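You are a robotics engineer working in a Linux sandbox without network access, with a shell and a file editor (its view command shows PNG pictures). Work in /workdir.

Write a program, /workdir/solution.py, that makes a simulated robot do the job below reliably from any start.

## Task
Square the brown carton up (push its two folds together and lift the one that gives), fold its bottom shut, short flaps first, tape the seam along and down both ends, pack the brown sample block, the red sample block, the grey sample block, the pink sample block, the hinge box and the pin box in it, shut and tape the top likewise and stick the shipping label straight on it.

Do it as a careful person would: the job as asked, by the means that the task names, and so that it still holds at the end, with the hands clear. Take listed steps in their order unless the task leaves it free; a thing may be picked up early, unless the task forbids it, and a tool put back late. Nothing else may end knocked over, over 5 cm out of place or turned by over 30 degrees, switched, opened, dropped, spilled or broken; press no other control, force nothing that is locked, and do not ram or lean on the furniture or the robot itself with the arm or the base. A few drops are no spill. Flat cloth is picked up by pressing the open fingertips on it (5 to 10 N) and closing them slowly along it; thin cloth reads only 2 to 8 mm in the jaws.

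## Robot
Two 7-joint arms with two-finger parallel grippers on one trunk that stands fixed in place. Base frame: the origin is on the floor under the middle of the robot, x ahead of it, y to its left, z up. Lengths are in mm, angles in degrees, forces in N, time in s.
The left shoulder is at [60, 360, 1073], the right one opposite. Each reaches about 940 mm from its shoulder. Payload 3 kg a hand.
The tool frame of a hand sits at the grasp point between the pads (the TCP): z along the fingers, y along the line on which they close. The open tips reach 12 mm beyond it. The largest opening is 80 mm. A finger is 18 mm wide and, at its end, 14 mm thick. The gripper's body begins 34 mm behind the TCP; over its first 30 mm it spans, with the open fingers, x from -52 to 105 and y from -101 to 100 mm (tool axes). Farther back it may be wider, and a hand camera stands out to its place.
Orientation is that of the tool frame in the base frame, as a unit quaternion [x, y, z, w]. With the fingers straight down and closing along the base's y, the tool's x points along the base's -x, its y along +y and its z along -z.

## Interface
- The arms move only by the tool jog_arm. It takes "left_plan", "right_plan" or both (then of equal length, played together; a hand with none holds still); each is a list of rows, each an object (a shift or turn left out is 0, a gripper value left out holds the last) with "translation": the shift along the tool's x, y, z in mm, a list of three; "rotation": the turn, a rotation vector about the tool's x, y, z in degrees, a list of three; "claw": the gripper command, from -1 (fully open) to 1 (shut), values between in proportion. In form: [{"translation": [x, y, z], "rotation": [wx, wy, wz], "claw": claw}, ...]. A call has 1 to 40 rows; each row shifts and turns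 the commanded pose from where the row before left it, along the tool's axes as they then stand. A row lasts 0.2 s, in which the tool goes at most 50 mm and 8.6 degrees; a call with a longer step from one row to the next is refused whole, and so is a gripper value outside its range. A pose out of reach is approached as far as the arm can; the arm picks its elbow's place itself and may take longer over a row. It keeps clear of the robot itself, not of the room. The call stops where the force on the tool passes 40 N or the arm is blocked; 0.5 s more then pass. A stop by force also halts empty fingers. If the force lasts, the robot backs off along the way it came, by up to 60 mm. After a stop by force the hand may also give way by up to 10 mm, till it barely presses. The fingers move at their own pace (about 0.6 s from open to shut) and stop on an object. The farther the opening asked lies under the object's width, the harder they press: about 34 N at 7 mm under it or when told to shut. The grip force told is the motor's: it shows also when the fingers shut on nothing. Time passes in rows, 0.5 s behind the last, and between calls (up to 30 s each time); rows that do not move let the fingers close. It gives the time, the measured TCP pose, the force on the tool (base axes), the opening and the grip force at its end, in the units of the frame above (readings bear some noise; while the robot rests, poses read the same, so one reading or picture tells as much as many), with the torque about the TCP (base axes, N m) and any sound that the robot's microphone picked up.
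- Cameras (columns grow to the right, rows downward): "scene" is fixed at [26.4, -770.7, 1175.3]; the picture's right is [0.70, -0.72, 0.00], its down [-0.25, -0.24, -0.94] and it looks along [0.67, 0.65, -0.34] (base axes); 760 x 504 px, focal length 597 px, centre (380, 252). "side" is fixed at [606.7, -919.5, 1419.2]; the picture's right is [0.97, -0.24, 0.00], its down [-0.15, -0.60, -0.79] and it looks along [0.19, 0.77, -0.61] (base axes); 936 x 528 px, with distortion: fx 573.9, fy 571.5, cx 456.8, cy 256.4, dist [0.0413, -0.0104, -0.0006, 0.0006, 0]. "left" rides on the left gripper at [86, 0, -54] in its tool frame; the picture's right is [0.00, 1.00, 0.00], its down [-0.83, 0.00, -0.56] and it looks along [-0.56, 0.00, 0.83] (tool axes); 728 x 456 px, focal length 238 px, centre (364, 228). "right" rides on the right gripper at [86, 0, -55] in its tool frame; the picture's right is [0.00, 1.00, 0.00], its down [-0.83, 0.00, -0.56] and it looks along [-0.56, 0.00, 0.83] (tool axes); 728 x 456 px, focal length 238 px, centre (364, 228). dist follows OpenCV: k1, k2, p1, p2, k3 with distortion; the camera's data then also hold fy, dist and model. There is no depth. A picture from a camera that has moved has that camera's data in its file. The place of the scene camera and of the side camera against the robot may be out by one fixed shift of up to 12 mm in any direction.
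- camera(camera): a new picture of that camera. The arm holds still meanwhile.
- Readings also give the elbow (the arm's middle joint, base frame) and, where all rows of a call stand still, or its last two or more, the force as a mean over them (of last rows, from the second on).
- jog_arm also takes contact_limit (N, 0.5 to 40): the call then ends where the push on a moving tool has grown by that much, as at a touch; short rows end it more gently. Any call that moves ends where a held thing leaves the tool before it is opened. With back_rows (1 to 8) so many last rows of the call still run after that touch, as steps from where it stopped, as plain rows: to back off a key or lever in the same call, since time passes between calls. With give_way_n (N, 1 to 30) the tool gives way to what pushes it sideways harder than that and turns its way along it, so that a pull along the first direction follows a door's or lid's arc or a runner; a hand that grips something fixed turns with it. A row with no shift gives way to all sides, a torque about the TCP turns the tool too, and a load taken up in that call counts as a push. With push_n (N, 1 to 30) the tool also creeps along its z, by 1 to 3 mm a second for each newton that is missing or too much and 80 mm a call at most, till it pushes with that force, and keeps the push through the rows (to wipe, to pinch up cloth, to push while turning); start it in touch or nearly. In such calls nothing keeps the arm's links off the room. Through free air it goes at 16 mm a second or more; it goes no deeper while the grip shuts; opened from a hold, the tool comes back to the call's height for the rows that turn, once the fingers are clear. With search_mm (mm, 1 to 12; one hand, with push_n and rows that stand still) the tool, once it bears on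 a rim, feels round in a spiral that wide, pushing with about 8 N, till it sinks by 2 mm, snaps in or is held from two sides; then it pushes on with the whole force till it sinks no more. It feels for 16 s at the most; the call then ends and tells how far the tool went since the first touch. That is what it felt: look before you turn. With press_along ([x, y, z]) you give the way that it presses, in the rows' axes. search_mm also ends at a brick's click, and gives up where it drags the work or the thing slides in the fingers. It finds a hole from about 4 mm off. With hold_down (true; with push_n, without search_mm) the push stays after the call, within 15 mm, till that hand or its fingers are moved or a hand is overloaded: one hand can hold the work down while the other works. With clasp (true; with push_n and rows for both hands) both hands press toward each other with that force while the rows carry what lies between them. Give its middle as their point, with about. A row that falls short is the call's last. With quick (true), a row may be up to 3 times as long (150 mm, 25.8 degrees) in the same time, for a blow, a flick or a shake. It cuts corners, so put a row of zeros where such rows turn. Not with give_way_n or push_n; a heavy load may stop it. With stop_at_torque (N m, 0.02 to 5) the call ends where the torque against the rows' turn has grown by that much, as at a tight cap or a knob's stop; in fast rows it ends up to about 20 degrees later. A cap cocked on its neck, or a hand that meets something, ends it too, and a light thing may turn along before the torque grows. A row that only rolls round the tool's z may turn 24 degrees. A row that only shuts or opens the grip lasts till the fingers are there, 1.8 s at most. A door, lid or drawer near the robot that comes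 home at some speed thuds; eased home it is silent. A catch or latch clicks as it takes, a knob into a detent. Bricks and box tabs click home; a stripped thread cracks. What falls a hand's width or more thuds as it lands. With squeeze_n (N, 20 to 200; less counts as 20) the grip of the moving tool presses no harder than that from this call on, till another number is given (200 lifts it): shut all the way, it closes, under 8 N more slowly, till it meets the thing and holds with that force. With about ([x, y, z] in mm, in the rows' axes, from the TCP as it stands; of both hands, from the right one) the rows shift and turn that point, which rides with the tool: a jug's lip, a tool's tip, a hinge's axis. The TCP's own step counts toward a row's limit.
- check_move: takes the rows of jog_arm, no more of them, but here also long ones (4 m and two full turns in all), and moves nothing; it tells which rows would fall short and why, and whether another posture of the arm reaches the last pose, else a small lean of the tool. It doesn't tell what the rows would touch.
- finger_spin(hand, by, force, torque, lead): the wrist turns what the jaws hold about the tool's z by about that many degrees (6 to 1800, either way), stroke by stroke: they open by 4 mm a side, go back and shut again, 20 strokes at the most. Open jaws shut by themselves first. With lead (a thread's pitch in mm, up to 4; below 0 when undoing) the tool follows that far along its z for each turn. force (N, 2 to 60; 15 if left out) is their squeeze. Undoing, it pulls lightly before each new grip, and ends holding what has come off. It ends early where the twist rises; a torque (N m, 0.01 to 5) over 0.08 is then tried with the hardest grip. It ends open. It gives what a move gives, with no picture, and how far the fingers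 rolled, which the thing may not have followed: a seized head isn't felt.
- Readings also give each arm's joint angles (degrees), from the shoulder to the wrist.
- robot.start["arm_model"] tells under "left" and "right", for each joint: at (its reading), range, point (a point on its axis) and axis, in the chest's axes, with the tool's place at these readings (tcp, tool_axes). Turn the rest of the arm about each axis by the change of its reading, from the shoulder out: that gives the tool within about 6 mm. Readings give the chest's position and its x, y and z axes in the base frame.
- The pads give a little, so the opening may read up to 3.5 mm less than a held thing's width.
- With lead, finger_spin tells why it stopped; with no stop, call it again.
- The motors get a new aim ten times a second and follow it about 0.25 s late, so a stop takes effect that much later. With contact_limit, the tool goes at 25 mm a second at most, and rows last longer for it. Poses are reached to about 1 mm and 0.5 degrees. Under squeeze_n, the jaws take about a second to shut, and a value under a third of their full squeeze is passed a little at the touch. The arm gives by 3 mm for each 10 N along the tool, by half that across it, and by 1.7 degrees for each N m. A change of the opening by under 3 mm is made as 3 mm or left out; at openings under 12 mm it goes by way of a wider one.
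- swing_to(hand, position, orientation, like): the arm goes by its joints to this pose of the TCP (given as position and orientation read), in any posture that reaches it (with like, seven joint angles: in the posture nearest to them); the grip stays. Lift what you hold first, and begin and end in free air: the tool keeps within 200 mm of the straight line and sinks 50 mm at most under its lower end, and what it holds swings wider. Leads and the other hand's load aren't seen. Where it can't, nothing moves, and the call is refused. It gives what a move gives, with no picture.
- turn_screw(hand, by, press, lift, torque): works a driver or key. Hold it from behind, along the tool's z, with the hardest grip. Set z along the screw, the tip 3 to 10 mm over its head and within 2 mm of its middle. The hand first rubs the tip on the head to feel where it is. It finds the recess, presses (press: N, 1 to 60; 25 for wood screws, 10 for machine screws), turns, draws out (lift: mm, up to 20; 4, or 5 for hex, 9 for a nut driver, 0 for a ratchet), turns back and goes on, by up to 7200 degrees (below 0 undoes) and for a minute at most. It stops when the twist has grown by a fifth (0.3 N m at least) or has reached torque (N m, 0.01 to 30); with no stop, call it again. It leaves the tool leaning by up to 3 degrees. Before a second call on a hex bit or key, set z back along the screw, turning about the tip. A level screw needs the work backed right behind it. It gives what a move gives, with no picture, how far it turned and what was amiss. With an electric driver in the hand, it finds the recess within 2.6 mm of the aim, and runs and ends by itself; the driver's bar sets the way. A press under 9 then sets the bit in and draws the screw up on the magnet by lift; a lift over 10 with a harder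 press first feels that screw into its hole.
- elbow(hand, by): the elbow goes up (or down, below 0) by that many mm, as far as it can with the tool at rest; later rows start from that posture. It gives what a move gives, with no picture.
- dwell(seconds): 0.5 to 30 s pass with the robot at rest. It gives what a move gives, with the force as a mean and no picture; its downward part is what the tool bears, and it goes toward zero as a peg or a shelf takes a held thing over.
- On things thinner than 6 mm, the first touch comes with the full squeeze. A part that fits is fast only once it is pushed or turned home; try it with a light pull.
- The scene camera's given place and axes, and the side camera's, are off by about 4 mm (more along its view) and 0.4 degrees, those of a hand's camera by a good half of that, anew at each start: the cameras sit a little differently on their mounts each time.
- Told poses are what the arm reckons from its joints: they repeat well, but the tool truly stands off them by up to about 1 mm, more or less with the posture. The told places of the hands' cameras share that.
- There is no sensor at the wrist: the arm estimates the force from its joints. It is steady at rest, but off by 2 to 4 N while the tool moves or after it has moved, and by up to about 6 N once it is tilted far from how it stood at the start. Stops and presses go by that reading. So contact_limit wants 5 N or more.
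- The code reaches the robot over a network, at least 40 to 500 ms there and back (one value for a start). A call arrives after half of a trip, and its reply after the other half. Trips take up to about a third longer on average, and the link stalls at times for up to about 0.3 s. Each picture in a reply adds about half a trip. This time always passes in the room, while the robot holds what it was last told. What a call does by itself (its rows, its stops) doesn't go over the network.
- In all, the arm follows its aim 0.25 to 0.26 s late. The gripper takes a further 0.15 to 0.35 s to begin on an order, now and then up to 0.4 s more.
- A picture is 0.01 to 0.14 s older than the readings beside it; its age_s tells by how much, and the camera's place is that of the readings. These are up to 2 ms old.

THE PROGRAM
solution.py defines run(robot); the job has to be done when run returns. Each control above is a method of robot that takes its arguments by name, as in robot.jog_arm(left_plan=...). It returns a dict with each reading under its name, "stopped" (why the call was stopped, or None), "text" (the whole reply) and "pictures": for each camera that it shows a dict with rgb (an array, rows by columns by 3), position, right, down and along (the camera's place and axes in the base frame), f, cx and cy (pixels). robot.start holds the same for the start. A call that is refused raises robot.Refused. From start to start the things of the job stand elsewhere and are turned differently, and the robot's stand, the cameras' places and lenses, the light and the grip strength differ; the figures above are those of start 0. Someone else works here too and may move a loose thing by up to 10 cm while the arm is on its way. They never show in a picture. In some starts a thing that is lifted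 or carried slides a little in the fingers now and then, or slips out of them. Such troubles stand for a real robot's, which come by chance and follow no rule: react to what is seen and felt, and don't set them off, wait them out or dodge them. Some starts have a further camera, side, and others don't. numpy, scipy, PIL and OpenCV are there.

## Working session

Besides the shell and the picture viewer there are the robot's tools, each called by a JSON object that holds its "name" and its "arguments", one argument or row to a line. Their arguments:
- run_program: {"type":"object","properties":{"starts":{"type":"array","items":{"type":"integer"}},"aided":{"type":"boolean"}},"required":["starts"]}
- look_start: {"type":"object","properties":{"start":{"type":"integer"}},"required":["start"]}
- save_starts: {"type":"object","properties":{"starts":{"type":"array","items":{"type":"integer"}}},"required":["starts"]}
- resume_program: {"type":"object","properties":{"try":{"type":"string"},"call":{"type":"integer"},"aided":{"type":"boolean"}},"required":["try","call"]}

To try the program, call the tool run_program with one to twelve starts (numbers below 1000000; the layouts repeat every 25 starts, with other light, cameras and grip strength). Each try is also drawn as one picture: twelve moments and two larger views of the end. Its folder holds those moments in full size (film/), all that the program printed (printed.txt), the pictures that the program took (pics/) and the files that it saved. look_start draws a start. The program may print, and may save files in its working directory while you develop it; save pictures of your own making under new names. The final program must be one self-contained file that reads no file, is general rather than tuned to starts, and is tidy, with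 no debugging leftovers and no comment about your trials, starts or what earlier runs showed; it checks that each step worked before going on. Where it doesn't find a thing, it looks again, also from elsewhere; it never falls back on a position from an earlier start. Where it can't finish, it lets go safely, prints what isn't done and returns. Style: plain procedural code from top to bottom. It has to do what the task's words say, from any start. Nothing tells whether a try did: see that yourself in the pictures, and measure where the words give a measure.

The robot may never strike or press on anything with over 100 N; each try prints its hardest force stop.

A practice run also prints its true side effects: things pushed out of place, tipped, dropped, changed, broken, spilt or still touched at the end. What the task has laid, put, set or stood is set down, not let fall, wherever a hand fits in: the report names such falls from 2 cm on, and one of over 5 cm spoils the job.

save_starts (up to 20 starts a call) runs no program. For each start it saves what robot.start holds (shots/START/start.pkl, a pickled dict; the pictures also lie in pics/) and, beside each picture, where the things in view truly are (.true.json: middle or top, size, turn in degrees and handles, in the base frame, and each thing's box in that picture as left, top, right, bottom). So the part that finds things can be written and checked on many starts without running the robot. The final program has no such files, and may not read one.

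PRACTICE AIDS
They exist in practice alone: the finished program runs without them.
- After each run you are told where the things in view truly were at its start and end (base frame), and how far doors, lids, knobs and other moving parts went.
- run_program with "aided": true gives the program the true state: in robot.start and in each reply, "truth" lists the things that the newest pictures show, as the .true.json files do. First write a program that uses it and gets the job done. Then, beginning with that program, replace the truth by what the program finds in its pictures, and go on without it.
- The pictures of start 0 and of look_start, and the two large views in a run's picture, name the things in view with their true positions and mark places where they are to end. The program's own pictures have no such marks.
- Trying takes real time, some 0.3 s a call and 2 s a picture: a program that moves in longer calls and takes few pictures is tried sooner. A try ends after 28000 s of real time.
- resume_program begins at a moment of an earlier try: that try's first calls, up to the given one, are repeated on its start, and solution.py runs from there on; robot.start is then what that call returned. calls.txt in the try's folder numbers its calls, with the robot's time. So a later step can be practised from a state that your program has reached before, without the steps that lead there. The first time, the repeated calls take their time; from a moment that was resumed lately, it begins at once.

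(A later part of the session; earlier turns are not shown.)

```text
backing off: stopped in row 1 (left hand): the force on the tool passed its limit at 40 N (the readings are from after the stop); the commanded pose is now the measured one
The carton is packed, taped and labelled.

start 205: the program ran to its end; ended at 1053 s after 477 calls; force stops 0; side effects: none; picture: runs/087_start205/film.png
truly, at the start (base frame, mm): brown carton middle [737.0, -156.0, 742.0], turned -99.0 degrees; sample block middle [624.0, 94.0, 751.0], turned -86.0 degrees; brown carton inside top [693.0, -149.0, 828.0], turned -99.0 degrees; sample block middle [572.0, 218.0, 751.0], turned 78.0 degrees; sample block middle [877.0, 221.0, 751.0], turned -134.0 degrees; sample block middle [748.0, 270.0, 751.0], turned 76.0 degrees; hinge box middle [737.0, 92.0, 756.0], turned 106.0 degrees; pin box middle [665.0, 251.0, 756.0], turned -68.0 degrees; shipping label middle [907.0, 81.0, 815.0], turned -111.0 degrees; brown carton back bottom flap middle [618.0, -310.0, 752.0], turned to 0.0 degrees (shut 90.0, open 0.0); brown carton front bottom flap middle [644.0, -142.0, 742.0], turned to 0.0 degrees (shut 90.0, open 0.0); brown carton left bottom flap middle [653.0, -108.0, 749.0], turned to 0.0 degrees (shut 90.0, open 0.0); brown carton right bottom flap middle [617.0, -345.0, 745.0], turned to -0.0 degrees (shut 90.0, open 0.0); brown carton back wall middle [711.0, -324.0, 752.0], turned to 178.0 degrees (shut 90.0, open 0.0); brown carton left wall middle [742.0, -121.0, 749.0], turned to 2.0 degrees (shut 90.0, open 0.0); brown carton right wall middle [706.0, -359.0, 745.0], turned to 2.0 degrees (shut 90.0, open 0.0)
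truly, at the end (base frame, mm): brown carton middle [695.0, -264.0, 792.0], turned -55.0 degrees; brown carton inside top [624.0, -314.0, 748.0], turned -55.0 degrees; sample block middle [590.0, -342.0, 755.0], turned -145.0 degrees; sample block middle [661.0, -292.0, 776.0], turned -145.0 degrees; sample block middle [590.0, -342.0, 776.0], turned 35.0 degrees; hinge box middle [660.0, -293.0, 803.0], turned -145.0 degrees; shipping label middle [594.0, -344.0, 845.0], turned -145.0 degrees; red tape gun middle [851.0, -560.0, 769.0], turned 6.0 degrees; brown carton right wall middle [696.0, -416.0, 792.0], turned to 87.8 degrees (shut 90.0, open 0.0); brown carton right top flap middle [670.0, -381.0, 837.0], turned to 92.5 degrees (shut 90.0, open 0.0); brown carton left top flap middle [582.0, -251.0, 838.0], turned to 92.2 degrees (shut 90.0, open 0.0); brown carton right bottom flap middle [670.0, -381.0, 745.0], turned to 89.7 degrees (shut 90.0, open 0.0); brown carton left wall middle [555.0, -217.0, 792.0], turned to 87.8 degrees (shut 90.0, open 0.0); brown carton front top flap middle [660.0, -288.0, 843.0], turned to 90.3 degrees (shut 90.0, open 0.0); brown carton back top flap middle [592.0, -344.0, 843.0], turned to 90.3 degrees (shut 90.0, open 0.0); brown carton back wall middle [557.0, -369.0, 792.0], turned to 92.2 degrees (shut 90.0, open 0.0)
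truly, parts that move: brown carton back bottom flap turns from 90 (shut) to 0 (open) degrees: 0 at the start, -2.9 to 90.3 on the way, 90 at the end; brown carton front bottom flap turns from 90 (shut) to 0 (open) degrees: 0 at the start, 0 to 90.3 on the way, 90 at the end; brown carton left bottom flap turns from 90 (shut) to 0 (open) degrees: 0 at the start, 0 to 172 on the way, 89.7 at the end; brown carton right bottom flap turns from 90 (shut) to 0 (open) degrees: -0 at the start, -0 to 172 on the way, 89.7 at the end; brown carton back wall turns from 90 (shut) to 0 (open) degrees: 178 at the start, 85.4 to 178 on the way, 92.2 at the end; brown carton left wall turns from 90 (shut) to 0 (open) degrees: 2 at the start, 2 to 94.6 on the way, 87.8 at the end; brown carton right wall turns from 90 (shut) to 0 (open) degrees: 2 at the start, 2 to 94.6 on the way, 87.8 at the end; brown carton right top flap turns from 90 (shut) to 0 (open) degrees: -0 at the start, -0.2 to 172 on the way, 92.5 at the end
The carton is packed, taped and labelled.

start 206: the program ran to its end; ended at 1420 s after 735 calls; force stops 0; side effects: none; picture: runs/087_start206/film.png
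truly, at the start (base frame, mm): brown carton middle [709.0, -138.0, 742.0], turned -91.0 degrees; sample block middle [591.0, 50.0, 751.0], turned 172.0 degrees; brown carton inside top [665.0, -137.0, 828.0], turned -91.0 degrees; sample block middle [595.0, 133.0, 751.0], turned 22.0 degrees; sample block middle [685.0, 45.0, 751.0], turned -105.0 degrees; sample block middle [683.0, 146.0, 751.0], turned -80.0 degrees; hinge box middle [776.0, 91.0, 756.0], turned -72.0 degrees; pin box middle [764.0, 193.0, 756.0], turned 126.0 degrees; shipping label middle [869.0, 68.0, 815.0], turned -99.0 degrees; brown carton front bottom flap middle [615.0, -135.0, 742.0], turned to 0.0 degrees (shut 90.0, open 0.0); brown carton left bottom flap middle [620.0, -100.0, 749.0], turned to 0.0 degrees (shut 90.0, open 0.0); brown carton back bottom flap middle [611.0, -305.0, 752.0], turned to 0.0 degrees (shut 90.0, open 0.0); brown carton left wall middle [710.0, -103.0, 749.0], turned to 2.0 degrees (shut 90.0, open 0.0); brown carton right bottom flap middle [614.0, -341.0, 745.0], turned to -0.0 degrees (shut 90.0, open 0.0); brown carton back wall middle [705.0, -307.0, 752.0], turned to 178.0 degrees (shut 90.0, open 0.0); brown carton right wall middle [704.0, -343.0, 745.0], turned to 2.0 degrees (shut 90.0, open 0.0)
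truly, at the end (base frame, mm): brown carton middle [692.0, -264.0, 792.0], turned -54.0 degrees; sample block middle [657.0, -290.0, 754.0], turned 36.0 degrees; brown carton inside top [622.0, -315.0, 748.0], turned -54.0 degrees; sample block middle [586.0, -340.0, 754.0], turned 35.0 degrees; sample block middle [658.0, -290.0, 776.0], turned 35.0 degrees; sample block middle [587.0, -340.0, 776.0], turned 34.0 degrees; hinge box middle [656.0, -292.0, 803.0], turned 35.0 degrees; pin box middle [586.0, -340.0, 803.0], turned 34.0 degrees; shipping label middle [596.0, -345.0, 845.0], turned -145.0 degrees; red tape gun middle [757.0, -547.0, 769.0], turned 22.0 degrees; brown carton right wall middle [694.0, -417.0, 792.0], turned to 87.8 degrees (shut 90.0, open 0.0); brown carton right top flap middle [668.0, -382.0, 839.0], turned to 90.5 degrees (shut 90.0, open 0.0); brown carton left top flap middle [579.0, -253.0, 839.0], turned to 90.4 degrees (shut 90.0, open 0.0); brown carton right bottom flap middle [668.0, -383.0, 745.0], turned to 89.7 degrees (shut 90.0, open 0.0); brown carton back top flap middle [590.0, -346.0, 843.0], turned to 90.2 degrees (shut 90.0, open 0.0); brown carton back wall middle [555.0, -371.0, 792.0], turned to 92.2 degrees (shut 90.0, open 0.0)
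truly, parts that move: brown carton front bottom flap turns from 90 (shut) to 0 (open) degrees: 0 at the start, 0 to 90.3 on the way, 90 at the end; brown carton left bottom flap turns from 90 (shut) to 0 (open) degrees: 0 at the start, -0.3 to 172 on the way, 89.7 at the end; brown carton back bottom flap turns from 90 (shut) to 0 (open) degrees: 0 at the start, -2.7 to 90.3 on the way, 90 at the end; brown carton left wall turns from 90 (shut) to 0 (open) degrees: 2 at the start, 2 to 94.8 on the way, 87.8 at the end; brown carton right bottom flap turns from 90 (shut) to 0 (open) degrees: -0 at the start, -0 to 172 on the way, 89.7 at the end; brown carton back wall turns from 90 (shut) to 0 (open) degrees: 178 at the start, 85.2 to 178 on the way, 92.2 at the end; brown carton right wall turns from 90 (shut) to 0 (open) degrees: 2 at the start, 2 to 94.8 on the way, 87.8 at the end; brown carton right top flap turns from 90 (shut) to 0 (open) degrees: -0 at the start, -0.1 to 172 on the way, 90.5 at the end
tape_seam: the tape has a gap
tape_seam: the tape has a gap
The carton is packed, taped and labelled.

start 207: the program ran to its end; ended at 1108 s after 559 calls; force stops 0; side effects: none; picture: runs/087_start207/film.png
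truly, at the start (base frame, mm): brown carton middle [770.0, -284.0, 742.0], turned -89.0 degrees; sample block middle [680.0, 137.0, 751.0], turned 162.0 degrees; brown carton inside top [725.0, -285.0, 828.0], turned -89.0 degrees; sample block middle [601.0, 50.0, 751.0], turned -92.0 degrees; sample block middle [647.0, -75.0, 751.0], turned -15.0 degrees; sample block middle [681.0, 50.0, 751.0], turned -88.0 degrees; hinge box middle [761.0, -55.0, 756.0], turned -88.0 degrees; pin box middle [773.0, 62.0, 756.0], turned 3.0 degrees; shipping label middle [865.0, -25.0, 815.0], turned -90.0 degrees; brown carton front bottom flap middle [676.0, -286.0, 742.0], turned to 0.0 degrees (shut 90.0, open 0.0); brown carton left bottom flap middle [680.0, -251.0, 749.0], turned to 0.0 degrees (shut 90.0, open 0.0); brown carton back bottom flap middle [679.0, -456.0, 752.0], turned to 0.0 degrees (shut 90.0, open 0.0); brown carton right bottom flap middle [684.0, -491.0, 745.0], turned to -0.0 degrees (shut 90.0, open 0.0); brown carton left wall middle [769.0, -249.0, 749.0], turned to 2.0 degrees (shut 90.0, open 0.0); brown carton back wall middle [773.0, -454.0, 752.0], turned to 178.0 degrees (shut 90.0, open 0.0); brown carton right wall middle [774.0, -489.0, 745.0], turned to 2.0 degrees (shut 90.0, open 0.0)
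truly, at the end (base frame, mm): brown carton middle [695.0, -266.0, 792.0], turned -55.0 degrees; sample block middle [660.0, -295.0, 754.0], turned -146.0 degrees; brown carton inside top [624.0, -316.0, 748.0], turned -55.0 degrees; sample block middle [589.0, -343.0, 755.0], turned -146.0 degrees; sample block middle [660.0, -294.0, 776.0], turned -146.0 degrees; sample block middle [590.0, -342.0, 776.0], turned -145.0 degrees; hinge box middle [660.0, -294.0, 803.0], turned -145.0 degrees; pin box middle [591.0, -342.0, 803.0], turned -145.0 degrees; shipping label middle [590.0, -342.0, 845.0], turned -145.0 degrees; red tape gun middle [729.0, -678.0, 769.0], turned 10.0 degrees; brown carton left top flap middle [581.0, -254.0, 838.0], turned to 91.0 degrees (shut 90.0, open 0.0); brown carton left wall middle [555.0, -219.0, 792.0], turned to 87.7 degrees (shut 90.0, open 0.0); brown carton front top flap middle [659.0, -291.0, 843.0], turned to 90.2 degrees (shut 90.0, open 0.0); brown carton right wall middle [696.0, -419.0, 792.0], turned to 87.7 degrees (shut 90.0, open 0.0); brown carton back top flap middle [592.0, -347.0, 843.0], turned to 90.2 degrees (shut 90.0, open 0.0); brown carton right top flap middle [670.0, -384.0, 838.0], turned to 91.3 degrees (shut 90.0, open 0.0)
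truly, parts that move: brown carton front bottom flap turns from 90 (shut) to 0 (open) degrees: 0 at the start, 0 to 90.3 on the way, 90 at the end; brown carton left bottom flap turns from 90 (shut) to 0 (open) degrees: 0 at the start, -0.2 to 172 on the way, 89.7 at the end; brown carton back bottom flap turns from 90 (shut) to 0 (open) degrees: 0 at the start, -2.6 to 90.3 on the way, 90 at the end; brown carton right bottom flap turns from 90 (shut) to 0 (open) degrees: -0 at the start, -0.4 to 172 on the way, 89.7 at the end; brown carton left wall turns from 90 (shut) to 0 (open) degrees: 2 at the start, 2 to 94.3 on the way, 87.7 at the end; brown carton back wall turns from 90 (shut) to 0 (open) degrees: 178 at the start, 85.7 to 178 on the way, 92.3 at the end; brown carton right wall turns from 90 (shut) to 0 (open) degrees: 2 at the start, 2 to 94.3 on the way, 87.7 at the end; brown carton right top flap turns from 90 (shut) to 0 (open) degrees: -0 at the start, -0.2 to 172 on the way, 91.3 at the end
The carton is packed, taped and labelled.

start 209: the program ran to its end; ended at 1101 s after 501 calls; force stops 0; side effects: none; picture: runs/087_start209/film.png
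truly, at the start (base frame, mm): brown carton middle [669.0, -239.0, 742.0], turned -89.0 degrees; sample block middle [603.0, -42.0, 751.0], turned -126.0 degrees; brown carton inside top [624.0, -240.0, 828.0], turned -89.0 degrees; sample block middle [604.0, 65.0, 751.0], turned 149.0 degrees; sample block middle [741.0, 4.0, 751.0], turned 126.0 degrees; sample block middle [712.0, 172.0, 751.0], turned 90.0 degrees; hinge box middle [788.0, 137.0, 756.0], turned -86.0 degrees; pin box middle [796.0, 236.0, 756.0], turned -71.0 degrees; shipping label middle [879.0, -9.0, 815.0], turned -107.0 degrees; brown carton left bottom flap middle [578.0, -206.0, 749.0], turned to 0.0 degrees (shut 90.0, open 0.0); brown carton front bottom flap middle [575.0, -241.0, 742.0], turned to 0.0 degrees (shut 90.0, open 0.0); brown carton left wall middle [668.0, -204.0, 749.0], turned to 2.0 degrees (shut 90.0, open 0.0); brown carton back bottom flap middle [579.0, -411.0, 752.0], turned to 0.0 degrees (shut 90.0, open 0.0); brown carton left top flap middle [758.0, -202.0, 749.0], turned to 0.0 degrees (shut 90.0, open 0.0); brown carton back wall middle [673.0, -409.0, 752.0], turned to 178.0 degrees (shut 90.0, open 0.0); brown carton front top flap middle [763.0, -237.0, 742.0], turned to 0.0 degrees (shut 90.0, open 0.0)
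truly, at the end (base frame, mm): brown carton middle [697.0, -265.0, 792.0], turned -55.0 degrees; sample block middle [662.0, -292.0, 754.0], turned -145.0 degrees; brown carton inside top [626.0, -315.0, 748.0], turned -55.0 degrees; sample block middle [593.0, -343.0, 755.0], turned -144.0 degrees; sample block middle [664.0, -292.0, 776.0], turned -146.0 degrees; sample block middle [592.0, -343.0, 776.0], turned 36.0 degrees; hinge box middle [662.0, -293.0, 803.0], turned 35.0 degrees; pin box middle [594.0, -341.0, 803.0], turned 36.0 degrees; shipping label middle [595.0, -344.0, 845.0], turned -145.0 degrees; red tape gun middle [807.0, -600.0, 769.0], turned 12.0 degrees; brown carton right wall middle [699.0, -417.0, 792.0], turned to 87.8 degrees (shut 90.0, open 0.0); brown carton right top flap middle [673.0, -383.0, 838.0], turned to 91.5 degrees (shut 90.0, open 0.0); brown carton left top flap middle [584.0, -253.0, 838.0], turned to 91.5 degrees (shut 90.0, open 0.0); brown carton left wall middle [557.0, -219.0, 792.0], turned to 87.8 degrees (shut 90.0, open 0.0); brown carton front top flap middle [662.0, -290.0, 843.0], turned to 90.2 degrees (shut 90.0, open 0.0); brown carton right bottom flap middle [673.0, -383.0, 745.0], turned to 89.7 degrees (shut 90.0, open 0.0)
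truly, parts that move: brown carton left bottom flap turns from 90 (shut) to 0 (open) degrees: 0 at the start, 0 to 172 on the way, 89.7 at the end; brown carton front bottom flap turns from 90 (shut) to 0 (open) degrees: 0 at the start, 0 to 90.3 on the way, 90 at the end; brown carton left wall turns from 90 (shut) to 0 (open) degrees: 2 at the start, 2 to 94.9 on the way, 87.8 at the end; brown carton back bottom flap turns from 90 (shut) to 0 (open) degrees: 0 at the start, -3.2 to 90.3 on the way, 90 at the end; brown carton left top flap turns from 90 (shut) to 0 (open) degrees: 0 at the start, -0.2 to 172 on the way, 91.5 at the end; brown carton back wall turns from 90 (shut) to 0 (open) degrees: 178 at the start, 85.1 to 178 on the way, 92.2 at the end; brown carton front top flap turns from 90 (shut) to 0 (open) degrees: 0 at the start, 0 to 90.3 on the way, 90.2 at the end; brown carton right bottom flap turns from 90 (shut) to 0 (open) degrees: -0 at the start, -0.2 to 172 on the way, 89.7 at the end
The carton is packed, taped and labelled.

start 211: the program ran to its end; ended at 1114 s after 504 calls; force stops 0; side effects: none; picture: runs/087_start211/film.png
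truly, at the start (base frame, mm): brown carton middle [698.0, -242.0, 742.0], turned -94.0 degrees; sample block middle [594.0, -72.0, 751.0], turned 7.0 degrees; brown carton inside top [654.0, -239.0, 828.0], turned -94.0 degrees; sample block middle [621.0, 48.0, 751.0], turned 137.0 degrees; sample block middle [757.0, -39.0, 751.0], turned -97.0 degrees; sample block middle [876.0, 83.0, 751.0], turned 92.0 degrees; hinge box middle [756.0, 192.0, 756.0], turned 46.0 degrees; pin box middle [742.0, 61.0, 756.0], turned 81.0 degrees; shipping label middle [880.0, -65.0, 815.0], turned -112.0 degrees; brown carton back bottom flap middle [593.0, -405.0, 752.0], turned to 0.0 degrees (shut 90.0, open 0.0); brown carton back wall middle [687.0, -412.0, 752.0], turned to 178.0 degrees (shut 90.0, open 0.0); brown carton right bottom flap middle [595.0, -441.0, 745.0], turned to -0.0 degrees (shut 90.0, open 0.0); brown carton front bottom flap middle [605.0, -236.0, 742.0], turned to 0.0 degrees (shut 90.0, open 0.0); brown carton right wall middle [684.0, -447.0, 745.0], turned to 2.0 degrees (shut 90.0, open 0.0); brown carton left bottom flap middle [611.0, -201.0, 749.0], turned to 0.0 degrees (shut 90.0, open 0.0); brown carton left wall middle [701.0, -207.0, 749.0], turned to 2.0 degrees (shut 90.0, open 0.0)
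truly, at the end (base frame, mm): brown carton middle [696.0, -266.0, 792.0], turned -54.0 degrees; sample block middle [659.0, -292.0, 754.0], turned -144.0 degrees; brown carton inside top [625.0, -316.0, 748.0], turned -54.0 degrees; sample block middle [589.0, -344.0, 754.0], turned 37.0 degrees; sample block middle [661.0, -291.0, 776.0], turned -144.0 degrees; sample block middle [590.0, -342.0, 776.0], turned 37.0 degrees; hinge box middle [658.0, -293.0, 803.0], turned 36.0 degrees; pin box middle [590.0, -342.0, 803.0], turned 36.0 degrees; shipping label middle [596.0, -343.0, 845.0], turned -145.0 degrees; red tape gun middle [733.0, -687.0, 769.0], turned 21.0 degrees; brown carton left top flap middle [582.0, -254.0, 838.0], turned to 91.8 degrees (shut 90.0, open 0.0); brown carton left wall middle [556.0, -220.0, 792.0], turned to 87.8 degrees (shut 90.0, open 0.0); brown carton front top flap middle [660.0, -291.0, 843.0], turned to 90.2 degrees (shut 90.0, open 0.0); brown carton back top flap middle [593.0, -347.0, 843.0], turned to 90.2 degrees (shut 90.0, open 0.0); brown carton right wall middle [698.0, -418.0, 792.0], turned to 87.8 degrees (shut 90.0, open 0.0); brown carton left bottom flap middle [582.0, -254.0, 745.0], turned to 89.7 degrees (shut 90.0, open 0.0)
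truly, parts that move: brown carton back bottom flap turns from 90 (shut) to 0 (open) degrees: 0 at the start, -2.7 to 90.3 on the way, 90 at the end; brown carton back wall turns from 90 (shut) to 0 (open) degrees: 178 at the start, 85 to 178 on the way, 92.2 at the end; brown carton right bottom flap turns from 90 (shut) to 0 (open) degrees: -0 at the start, -0.3 to 172 on the way, 89.7 at the end; brown carton front bottom flap turns from 90 (shut) to 0 (open) degrees: 0 at the start, 0 to 90.3 on the way, 90 at the end; brown carton right wall turns from 90 (shut) to 0 (open) degrees: 2 at the start, 2 to 95 on the way, 87.8 at the end; brown carton left bottom flap turns from 90 (shut) to 0 (open) degrees: 0 at the start, -0.2 to 172 on the way, 89.7 at the end; brown carton left wall turns from 90 (shut) to 0 (open) degrees: 2 at the start, 2 to 95 on the way, 87.8 at the end; brown carton back top flap turns from 90 (shut) to 0 (open) degrees: 0 at the start, 0 to 90.3 on the way, 90.2 at the end
The carton is packed, taped and labelled.

start 214: the program ran to its end; ended at 1034 s after 518 calls; force stops 0; side effects: none; picture: runs/087_start214/film.png
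truly, at the start (base frame, mm): brown carton middle [735.0, -205.0, 742.0], turned -90.0 degrees; sample block middle [632.0, -15.0, 751.0], turned 78.0 degrees; brown carton inside top [690.0, -205.0, 828.0], turned -90.0 degrees; sample block middle [740.0, 197.0, 751.0], turned -101.0 degrees; sample block middle [717.0, -14.0, 751.0], turned -176.0 degrees; sample block middle [628.0, 195.0, 751.0], turned -165.0 degrees; hinge box middle [889.0, 128.0, 756.0], turned 14.0 degrees; pin box middle [772.0, 51.0, 756.0], turned -3.0 degrees; shipping label middle [865.0, 25.0, 815.0], turned -90.0 degrees; brown carton front bottom flap middle [641.0, -205.0, 742.0], turned to 0.0 degrees (shut 90.0, open 0.0); brown carton left bottom flap middle [645.0, -170.0, 749.0], turned to 0.0 degrees (shut 90.0, open 0.0); brown carton back bottom flap middle [641.0, -375.0, 752.0], turned to 0.0 degrees (shut 90.0, open 0.0); brown carton right bottom flap middle [645.0, -410.0, 745.0], turned to -0.0 degrees (shut 90.0, open 0.0); brown carton left wall middle [735.0, -170.0, 749.0], turned to 2.0 degrees (shut 90.0, open 0.0); brown carton back wall middle [735.0, -375.0, 752.0], turned to 178.0 degrees (shut 90.0, open 0.0); brown carton right wall middle [735.0, -411.0, 745.0], turned to 2.0 degrees (shut 90.0, open 0.0)
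truly, at the end (base frame, mm): brown carton middle [694.0, -262.0, 792.0], turned -55.0 degrees; sample block middle [660.0, -290.0, 754.0], turned -144.0 degrees; brown carton inside top [623.0, -312.0, 748.0], turned -55.0 degrees; sample block middle [590.0, -339.0, 754.0], turned 35.0 degrees; sample block middle [660.0, -290.0, 776.0], turned -145.0 degrees; sample block middle [589.0, -339.0, 776.0], turned 35.0 degrees; hinge box middle [659.0, -290.0, 803.0], turned 34.0 degrees; pin box middle [589.0, -338.0, 803.0], turned -145.0 degrees; shipping label middle [595.0, -344.0, 845.0], turned -145.0 degrees; red tape gun middle [727.0, -630.0, 769.0], turned 10.0 degrees; brown carton left top flap middle [581.0, -249.0, 838.0], turned to 91.0 degrees (shut 90.0, open 0.0); brown carton right wall middle [695.0, -414.0, 792.0], turned to 87.7 degrees (shut 90.0, open 0.0); brown carton right top flap middle [669.0, -380.0, 839.0], turned to 90.7 degrees (shut 90.0, open 0.0); brown carton front top flap middle [659.0, -287.0, 843.0], turned to 90.2 degrees (shut 90.0, open 0.0); brown carton left wall middle [554.0, -215.0, 792.0], turned to 87.7 degrees (shut 90.0, open 0.0); brown carton back top flap middle [591.0, -342.0, 843.0], turned to 90.2 degrees (shut 90.0, open 0.0)
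truly, parts that move: brown carton front bottom flap turns from 90 (shut) to 0 (open) degrees: 0 at the start, 0 to 90.3 on the way, 90 at the end; brown carton left bottom flap turns from 90 (shut) to 0 (open) degrees: 0 at the start, -0.1 to 172 on the way, 89.7 at the end; brown carton back bottom flap turns from 90 (shut) to 0 (open) degrees: 0 at the start, -3.1 to 90.3 on the way, 90 at the end; brown carton right bottom flap turns from 90 (shut) to 0 (open) degrees: -0 at the start, -0.2 to 172 on the way, 89.7 at the end; brown carton left wall turns from 90 (shut) to 0 (open) degrees: 2 at the start, 2 to 94.4 on the way, 87.7 at the end; brown carton back wall turns from 90 (shut) to 0 (open) degrees: 178 at the start, 85.6 to 178 on the way, 92.3 at the end; brown carton right wall turns from 90 (shut) to 0 (open) degrees: 2 at the start, 2 to 94.4 on the way, 87.7 at the end; brown carton back top flap turns from 90 (shut) to 0 (open) degrees: 0 at the start, 0 to 90.3 on the way, 90.2 at the end
The carton is packed, taped and labelled.

start 215: the program ran to its end; ended at 117 s after 84 calls; force stops 1, the hardest at 43 N; side effects: none; picture: runs/087_start215/film.png
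truly, at the start (base frame, mm): brown carton middle [706.0, -183.0, 742.0], turned -99.0 degrees; sample block middle [595.0, 101.0, 751.0], turned 25.0 degrees; brown carton inside top [662.0, -176.0, 828.0], turned -99.0 degrees; sample block middle [585.0, 231.0, 751.0], turned 93.0 degrees; sample block middle [670.0, 16.0, 751.0], turned 174.0 degrees; sample block middle [697.0, 108.0, 751.0], turned 116.0 degrees; hinge box middle [784.0, 63.0, 756.0], turned 92.0 degrees; pin box middle [712.0, 266.0, 756.0], turned -9.0 degrees; shipping label middle [891.0, 45.0, 815.0], turned -60.0 degrees; brown carton left bottom flap middle [622.0, -134.0, 749.0], turned to 0.0 degrees (shut 90.0, open 0.0); brown carton front bottom flap middle [613.0, -168.0, 742.0], turned to 0.0 degrees (shut 90.0, open 0.0); brown carton back bottom flap middle [586.0, -336.0, 752.0], turned to 0.0 degrees (shut 90.0, open 0.0); brown carton right bottom flap middle [585.0, -371.0, 745.0], turned to -0.0 degrees (shut 90.0, open 0.0); brown carton left wall middle [711.0, -148.0, 749.0], turned to 2.0 degrees (shut 90.0, open 0.0); brown carton back wall middle [679.0, -351.0, 752.0], turned to 178.0 degrees (shut 90.0, open 0.0); brown carton right wall middle [673.0, -386.0, 745.0], turned to 2.0 degrees (shut 90.0, open 0.0)
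truly, at the end (base frame, mm): brown carton middle [678.0, -307.0, 742.0], turned -90.0 degrees; sample block middle [595.0, 101.0, 751.0], turned 25.0 degrees; brown carton inside top [634.0, -307.0, 828.0], turned -90.0 degrees; sample block middle [585.0, 231.0, 751.0], turned 93.0 degrees; sample block middle [670.0, 16.0, 751.0], turned 174.0 degrees; sample block middle [697.0, 108.0, 751.0], turned 116.0 degrees; hinge box middle [784.0, 63.0, 756.0], turned 92.0 degrees; pin box middle [712.0, 266.0, 756.0], turned -9.0 degrees; shipping label middle [891.0, 45.0, 815.0], turned -60.0 degrees; brown carton left wall middle [678.0, -251.0, 800.0], turned to 39.7 degrees (shut 90.0, open 0.0); brown carton left bottom flap middle [588.0, -251.0, 799.0], turned to 0.0 degrees (shut 90.0, open 0.0); brown carton left top flap middle [768.0, -250.0, 799.0], turned to 0.0 degrees (shut 90.0, open 0.0); brown carton back wall middle [679.0, -437.0, 854.0], turned to 140.3 degrees (shut 90.0, open 0.0); brown carton back bottom flap middle [585.0, -438.0, 854.0], turned to 0.0 degrees (shut 90.0, open 0.0); brown carton back top flap middle [773.0, -437.0, 854.0], turned to 0.0 degrees (shut 90.0, open 0.0); brown carton front bottom flap middle [584.0, -307.0, 742.0], turned to 0.0 degrees (shut 90.0, open 0.0)
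truly, parts that move: brown carton left bottom flap turns from 90 (shut) to 0 (open) degrees: 0 at the start, 0 to 0 on the way, 0 at the end; brown carton front bottom flap turns from 90 (shut) to 0 (open) degrees: 0 at the start, 0 to 0 on the way, 0 at the end; brown carton back bottom flap turns from 90 (shut) to 0 (open) degrees: 0 at the start, 0 to 0 on the way, 0 at the end; brown carton right bottom flap turns from 90 (shut) to 0 (open) degrees: -0 at the start, -0 to -0 on the way, -0 at the end; brown carton left wall turns from 90 (shut) to 0 (open) degrees: 2 at the start, 2 to 46.1 on the way, 39.7 at the end; brown carton back wall turns from 90 (shut) to 0 (open) degrees: 178 at the start, 133.9 to 178 on the way, 140.3 at the end; brown carton right wall turns from 90 (shut) to 0 (open) degrees: 2 at the start, 2 to 46.1 on the way, 39.7 at the end; brown carton back top flap turns from 90 (shut) to 0 (open) degrees: 0 at the start, 0 to 0 on the way, 0 at the end
open_carton: stopped in row 36 (right hand): the force on the tool passed its limit at 43 N (the readings are from after the stop); the commanded pose is now the measured one
open_carton: the flat carton was not found
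open_carton: the flat carton was not found
open_carton: the flat carton was not found
Stopped, because it went wrong four times. Not done: open the carton, stand it on end, square it up, fold the bottom's short flaps, fold the bottom's long flaps, tape the bottom, lay the tape gun aside again, turn the carton over, pack it, carry it to the taping place, fold the top's short flaps, fold the top's long flaps, tape the top, carry it to the labelling place, take the label, lay it on the carton, press it down, put the tape gun back.

start 216: the program ran to its end; ended at 1163 s after 538 calls; force stops 3, the hardest at 40 N; side effects: none; picture: runs/087_start216/film.png
truly, at the start (base frame, mm): brown carton middle [735.0, -105.0, 742.0], turned -90.0 degrees; sample block middle [676.0, 275.0, 751.0], turned 176.0 degrees; brown carton inside top [690.0, -105.0, 828.0], turned -90.0 degrees; sample block middle [597.0, 145.0, 751.0], turned 132.0 degrees; sample block middle [681.0, 95.0, 751.0], turned -93.0 degrees; sample block middle [814.0, 250.0, 751.0], turned 127.0 degrees; hinge box middle [761.0, 95.0, 756.0], turned -88.0 degrees; pin box middle [591.0, 282.0, 756.0], turned 88.0 degrees; shipping label middle [865.0, 125.0, 815.0], turned -90.0 degrees; brown carton front bottom flap middle [641.0, -105.0, 742.0], turned to 0.0 degrees (shut 90.0, open 0.0); brown carton left bottom flap middle [645.0, -70.0, 749.0], turned to 0.0 degrees (shut 90.0, open 0.0); brown carton back bottom flap middle [641.0, -275.0, 752.0], turned to 0.0 degrees (shut 90.0, open 0.0); brown carton right bottom flap middle [645.0, -310.0, 745.0], turned to -0.0 degrees (shut 90.0, open 0.0); brown carton left wall middle [735.0, -70.0, 749.0], turned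 to 2.0 degrees (shut 90.0, open 0.0); brown carton back wall middle [735.0, -275.0, 752.0], turned to 178.0 degrees (shut 90.0, open 0.0); label feeder middle [891.0, 125.0, 777.0], turned -90.0 degrees
truly, at the end (base frame, mm): brown carton middle [694.0, -266.0, 792.0], turned -54.0 degrees; sample block middle [659.0, -294.0, 754.0], turned 36.0 degrees; brown carton inside top [624.0, -316.0, 748.0], turned -54.0 degrees; sample block middle [592.0, -343.0, 755.0], turned -144.0 degrees; sample block middle [661.0, -293.0, 776.0], turned -144.0 degrees; sample block middle [593.0, -343.0, 776.0], turned 36.0 degrees; hinge box middle [660.0, -294.0, 803.0], turned -144.0 degrees; shipping label middle [594.0, -342.0, 845.0], turned -144.0 degrees; red tape gun middle [730.0, -527.0, 769.0], turned 10.0 degrees; brown carton right wall middle [697.0, -418.0, 792.0], turned to 87.8 degrees (shut 90.0, open 0.0); brown carton right top flap middle [671.0, -384.0, 838.0], turned to 91.4 degrees (shut 90.0, open 0.0); brown carton back top flap middle [592.0, -347.0, 843.0], turned to 90.2 degrees (shut 90.0, open 0.0); brown carton right bottom flap middle [671.0, -384.0, 745.0], turned to 89.7 degrees (shut 90.0, open 0.0); brown carton back wall middle [557.0, -372.0, 792.0], turned to 92.2 degrees (shut 90.0, open 0.0); brown carton left top flap middle [581.0, -254.0, 838.0], turned to 91.2 degrees (shut 90.0, open 0.0); brown carton front top flap middle [659.0, -291.0, 843.0], turned to 90.2 degrees (shut 90.0, open 0.0)
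truly, parts that move: brown carton front bottom flap turns from 90 (shut) to 0 (open) degrees: 0 at the start, 0 to 90.3 on the way, 90 at the end; brown carton left bottom flap turns from 90 (shut) to 0 (open) degrees: 0 at the start, -0.4 to 171 on the way, 89.7 at the end; brown carton back bottom flap turns from 90 (shut) to 0 (open) degrees: 0 at the start, -2.6 to 90.3 on the way, 90 at the end; brown carton right bottom flap turns from 90 (shut) to 0 (open) degrees: -0 at the start, -0.4 to 172 on the way, 89.7 at the end; brown carton left wall turns from 90 (shut) to 0 (open) degrees: 2 at the start, 2 to 95.3 on the way, 87.8 at the end; brown carton back wall turns from 90 (shut) to 0 (open) degrees: 178 at the start, 84.7 to 178 on the way, 92.2 at the end; brown carton right wall turns from 90 (shut) to 0 (open) degrees: 2 at the start, 2 to 95.3 on the way, 87.8 at the end; brown carton left top flap turns from 90 (shut) to 0 (open) degrees: 0 at the start, -0.3 to 172 on the way, 91.2 at the end
pack_items: stopped in row 2 (left hand): the force on the tool passed its limit at 40 N (the readings are from after the stop); the commanded pose is now the measured one
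pack_items: stopped in row 3 (left hand): the force on the tool passed its limit at 40 N (the readings are from after the stop); the commanded pose is now the measured one
The carton is packed, taped and labelled.

start 218: the program ran to its end; ended at 1117 s after 519 calls; force stops 0; side effects: none; picture: runs/087_start218/film.png
truly, at the start (base frame, mm): brown carton middle [744.0, -165.0, 742.0], turned -92.0 degrees; sample block middle [599.0, 34.0, 751.0], turned -75.0 degrees; brown carton inside top [700.0, -163.0, 828.0], turned -92.0 degrees; sample block middle [757.0, 30.0, 751.0], turned -109.0 degrees; sample block middle [674.0, 39.0, 751.0], turned 93.0 degrees; sample block middle [602.0, 126.0, 751.0], turned -92.0 degrees; hinge box middle [759.0, 138.0, 756.0], turned 56.0 degrees; pin box middle [710.0, 271.0, 756.0], turned -36.0 degrees; shipping label middle [885.0, 75.0, 815.0], turned -56.0 degrees; brown carton back bottom flap middle [644.0, -331.0, 752.0], turned to 0.0 degrees (shut 90.0, open 0.0); brown carton right bottom flap middle [646.0, -366.0, 745.0], turned to -0.0 degrees (shut 90.0, open 0.0); brown carton front bottom flap middle [651.0, -161.0, 742.0], turned to 0.0 degrees (shut 90.0, open 0.0); brown carton back wall middle [737.0, -334.0, 752.0], turned to 178.0 degrees (shut 90.0, open 0.0); brown carton left bottom flap middle [656.0, -126.0, 749.0], turned to 0.0 degrees (shut 90.0, open 0.0); brown carton right wall middle [736.0, -370.0, 745.0], turned to 2.0 degrees (shut 90.0, open 0.0); brown carton left wall middle [746.0, -130.0, 749.0], turned to 2.0 degrees (shut 90.0, open 0.0)
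truly, at the end (base frame, mm): brown carton middle [697.0, -264.0, 792.0], turned -54.0 degrees; sample block middle [662.0, -292.0, 754.0], turned 36.0 degrees; brown carton inside top [627.0, -315.0, 748.0], turned -54.0 degrees; sample block middle [594.0, -343.0, 755.0], turned 36.0 degrees; sample block middle [663.0, -291.0, 776.0], turned 36.0 degrees; pin box middle [593.0, -343.0, 804.0], turned 37.0 degrees; shipping label middle [595.0, -343.0, 845.0], turned -144.0 degrees; red tape gun middle [770.0, -555.0, 769.0], turned -4.0 degrees; brown carton right wall middle [700.0, -416.0, 792.0], turned to 87.7 degrees (shut 90.0, open 0.0); brown carton right top flap middle [674.0, -382.0, 838.0], turned to 92.0 degrees (shut 90.0, open 0.0); brown carton right bottom flap middle [674.0, -382.0, 745.0], turned to 89.7 degrees (shut 90.0, open 0.0); brown carton back top flap middle [595.0, -346.0, 843.0], turned to 90.2 degrees (shut 90.0, open 0.0); brown carton back wall middle [561.0, -371.0, 792.0], turned to 92.3 degrees (shut 90.0, open 0.0); brown carton left top flap middle [584.0, -253.0, 838.0], turned to 91.7 degrees (shut 90.0, open 0.0); brown carton front top flap middle [662.0, -289.0, 843.0], turned to 90.2 degrees (shut 90.0, open 0.0); brown carton left wall middle [557.0, -219.0, 792.0], turned to 87.7 degrees (shut 90.0, open 0.0)
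truly, parts that move: brown carton back bottom flap turns from 90 (shut) to 0 (open) degrees: 0 at the start, -2.6 to 90.3 on the way, 90 at the end; brown carton right bottom flap turns from 90 (shut) to 0 (open) degrees: -0 at the start, -0.2 to 172 on the way, 89.7 at the end; brown carton front bottom flap turns from 90 (shut) to 0 (open) degrees: 0 at the start, 0 to 90.3 on the way, 90 at the end; brown carton back wall turns from 90 (shut) to 0 (open) degrees: 178 at the start, 85.1 to 178 on the way, 92.3 at the end; brown carton left bottom flap turns from 90 (shut) to 0 (open) degrees: 0 at the start, -0.3 to 172 on the way, 89.7 at the end; brown carton right wall turns from 90 (shut) to 0 (open) degrees: 2 at the start, 2 to 94.9 on the way, 87.7 at the end; brown carton left wall turns from 90 (shut) to 0 (open) degrees: 2 at the start, 2 to 94.9 on the way, 87.7 at the end; brown carton right top flap turns from 90 (shut) to 0 (open) degrees: -0 at the start, -0.4 to 172 on the way, 92 at the end
The carton is packed, taped and labelled.
```

View /workdir/runs/087_start215/film.png

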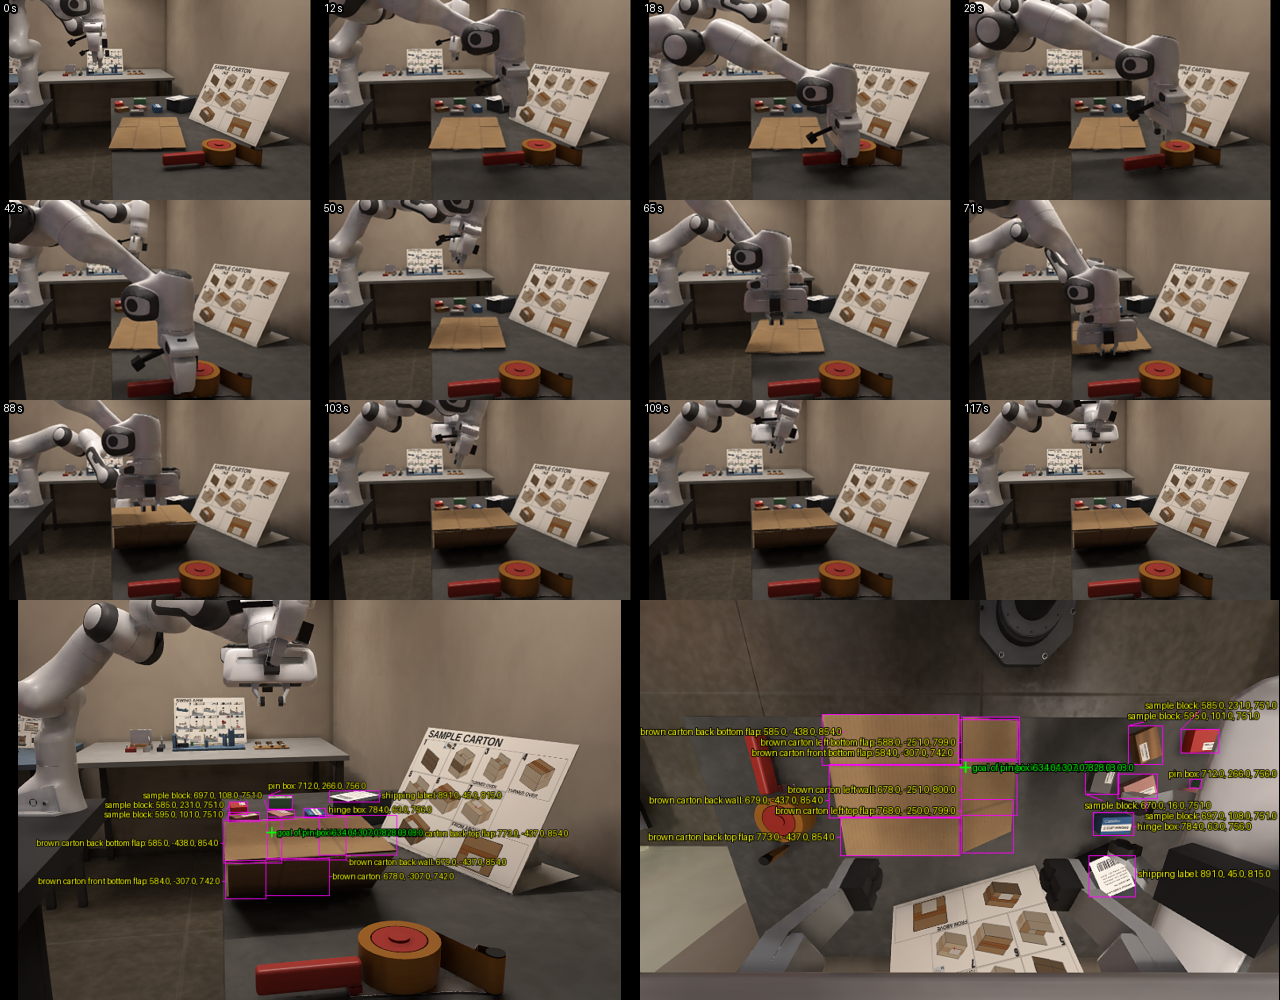

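```bash
cd /workdir
cat runs/087_start215/calls.txt | cut -c1-200 | sed -n 20,60p; ls runs/087_start215/pics runs/087_start215/film
```

```text
20 21.9 s jog_arm
21 23.3 s jog_arm
22 24.5 s jog_arm
23 25.8 s jog_arm
24 25.9 s camera
25 26.9 s jog_arm
26 27.0 s camera
27 28.5 s jog_arm
28 29.6 s jog_arm
29 31.6 s jog_arm
30 33.2 s jog_arm
31 33.3 s camera
32 35.1 s jog_arm
33 35.2 s camera
34 39.0 s jog_arm
35 42.0 s jog_arm
36 43.9 s jog_arm
37 45.3 s jog_arm
38 46.4 s jog_arm
39 46.5 s camera
40 50.1 s jog_arm
41 50.2 s camera
42 52.5 s jog_arm
43 54.9 s jog_arm
44 56.3 s jog_arm
45 57.6 s jog_arm
46 59.7 s jog_arm
47 59.8 s camera
48 65.4 s jog_arm
49 66.5 s jog_arm
50 67.7 s jog_arm
51 70.0 s jog_arm
52 71.4 s jog_arm
53 73.0 s jog_arm
54 74.6 s jog_arm
55 76.1 s jog_arm
56 78.3 s jog_arm
57 80.7 s jog_arm
58 88.4 s jog_arm
59 89.7 s jog_arm
60 93.7 s jog_arm
runs/087_start215/film:
00_0s.png
01_12s.png
02_18s.png
03_28s.png
04_42s.png
05_50s.png
06_65s.png
07_71s.png
08_88s.png
09_103s.png
10_109s.png
11_117s.png

runs/087_start215/pics:
000_left.json
000_left.png
000_right.json
000_right.png
000_scene.json
000_scene.png
000_side.json
000_side.png
002_left.json
002_left.png
003_right.json
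003_right.png
006_left.json
006_left.png
007_right.json
007_right.png
009_left.json
009_left.png
010_right.json
010_right.png
013_right.json
013_right.png
015_right.json
015_right.png
021_right.json
021_right.png
028_right.json
028_right.png
030_right.json
030_right.png
036_right.json
036_right.png
039_right.json
039_right.png
046_right.json
046_right.png
049_right.json
049_right.png
056_right.json
056_right.png
080_right.json
080_right.png
082_right.json
082_right.png
084_right.json
084_right.png
087_right.json
087_right.png
090_right.json
090_right.png
092_right.json
092_right.png
095_right.json
095_right.png
097_right.json
097_right.png
100_right.json
100_right.png
```

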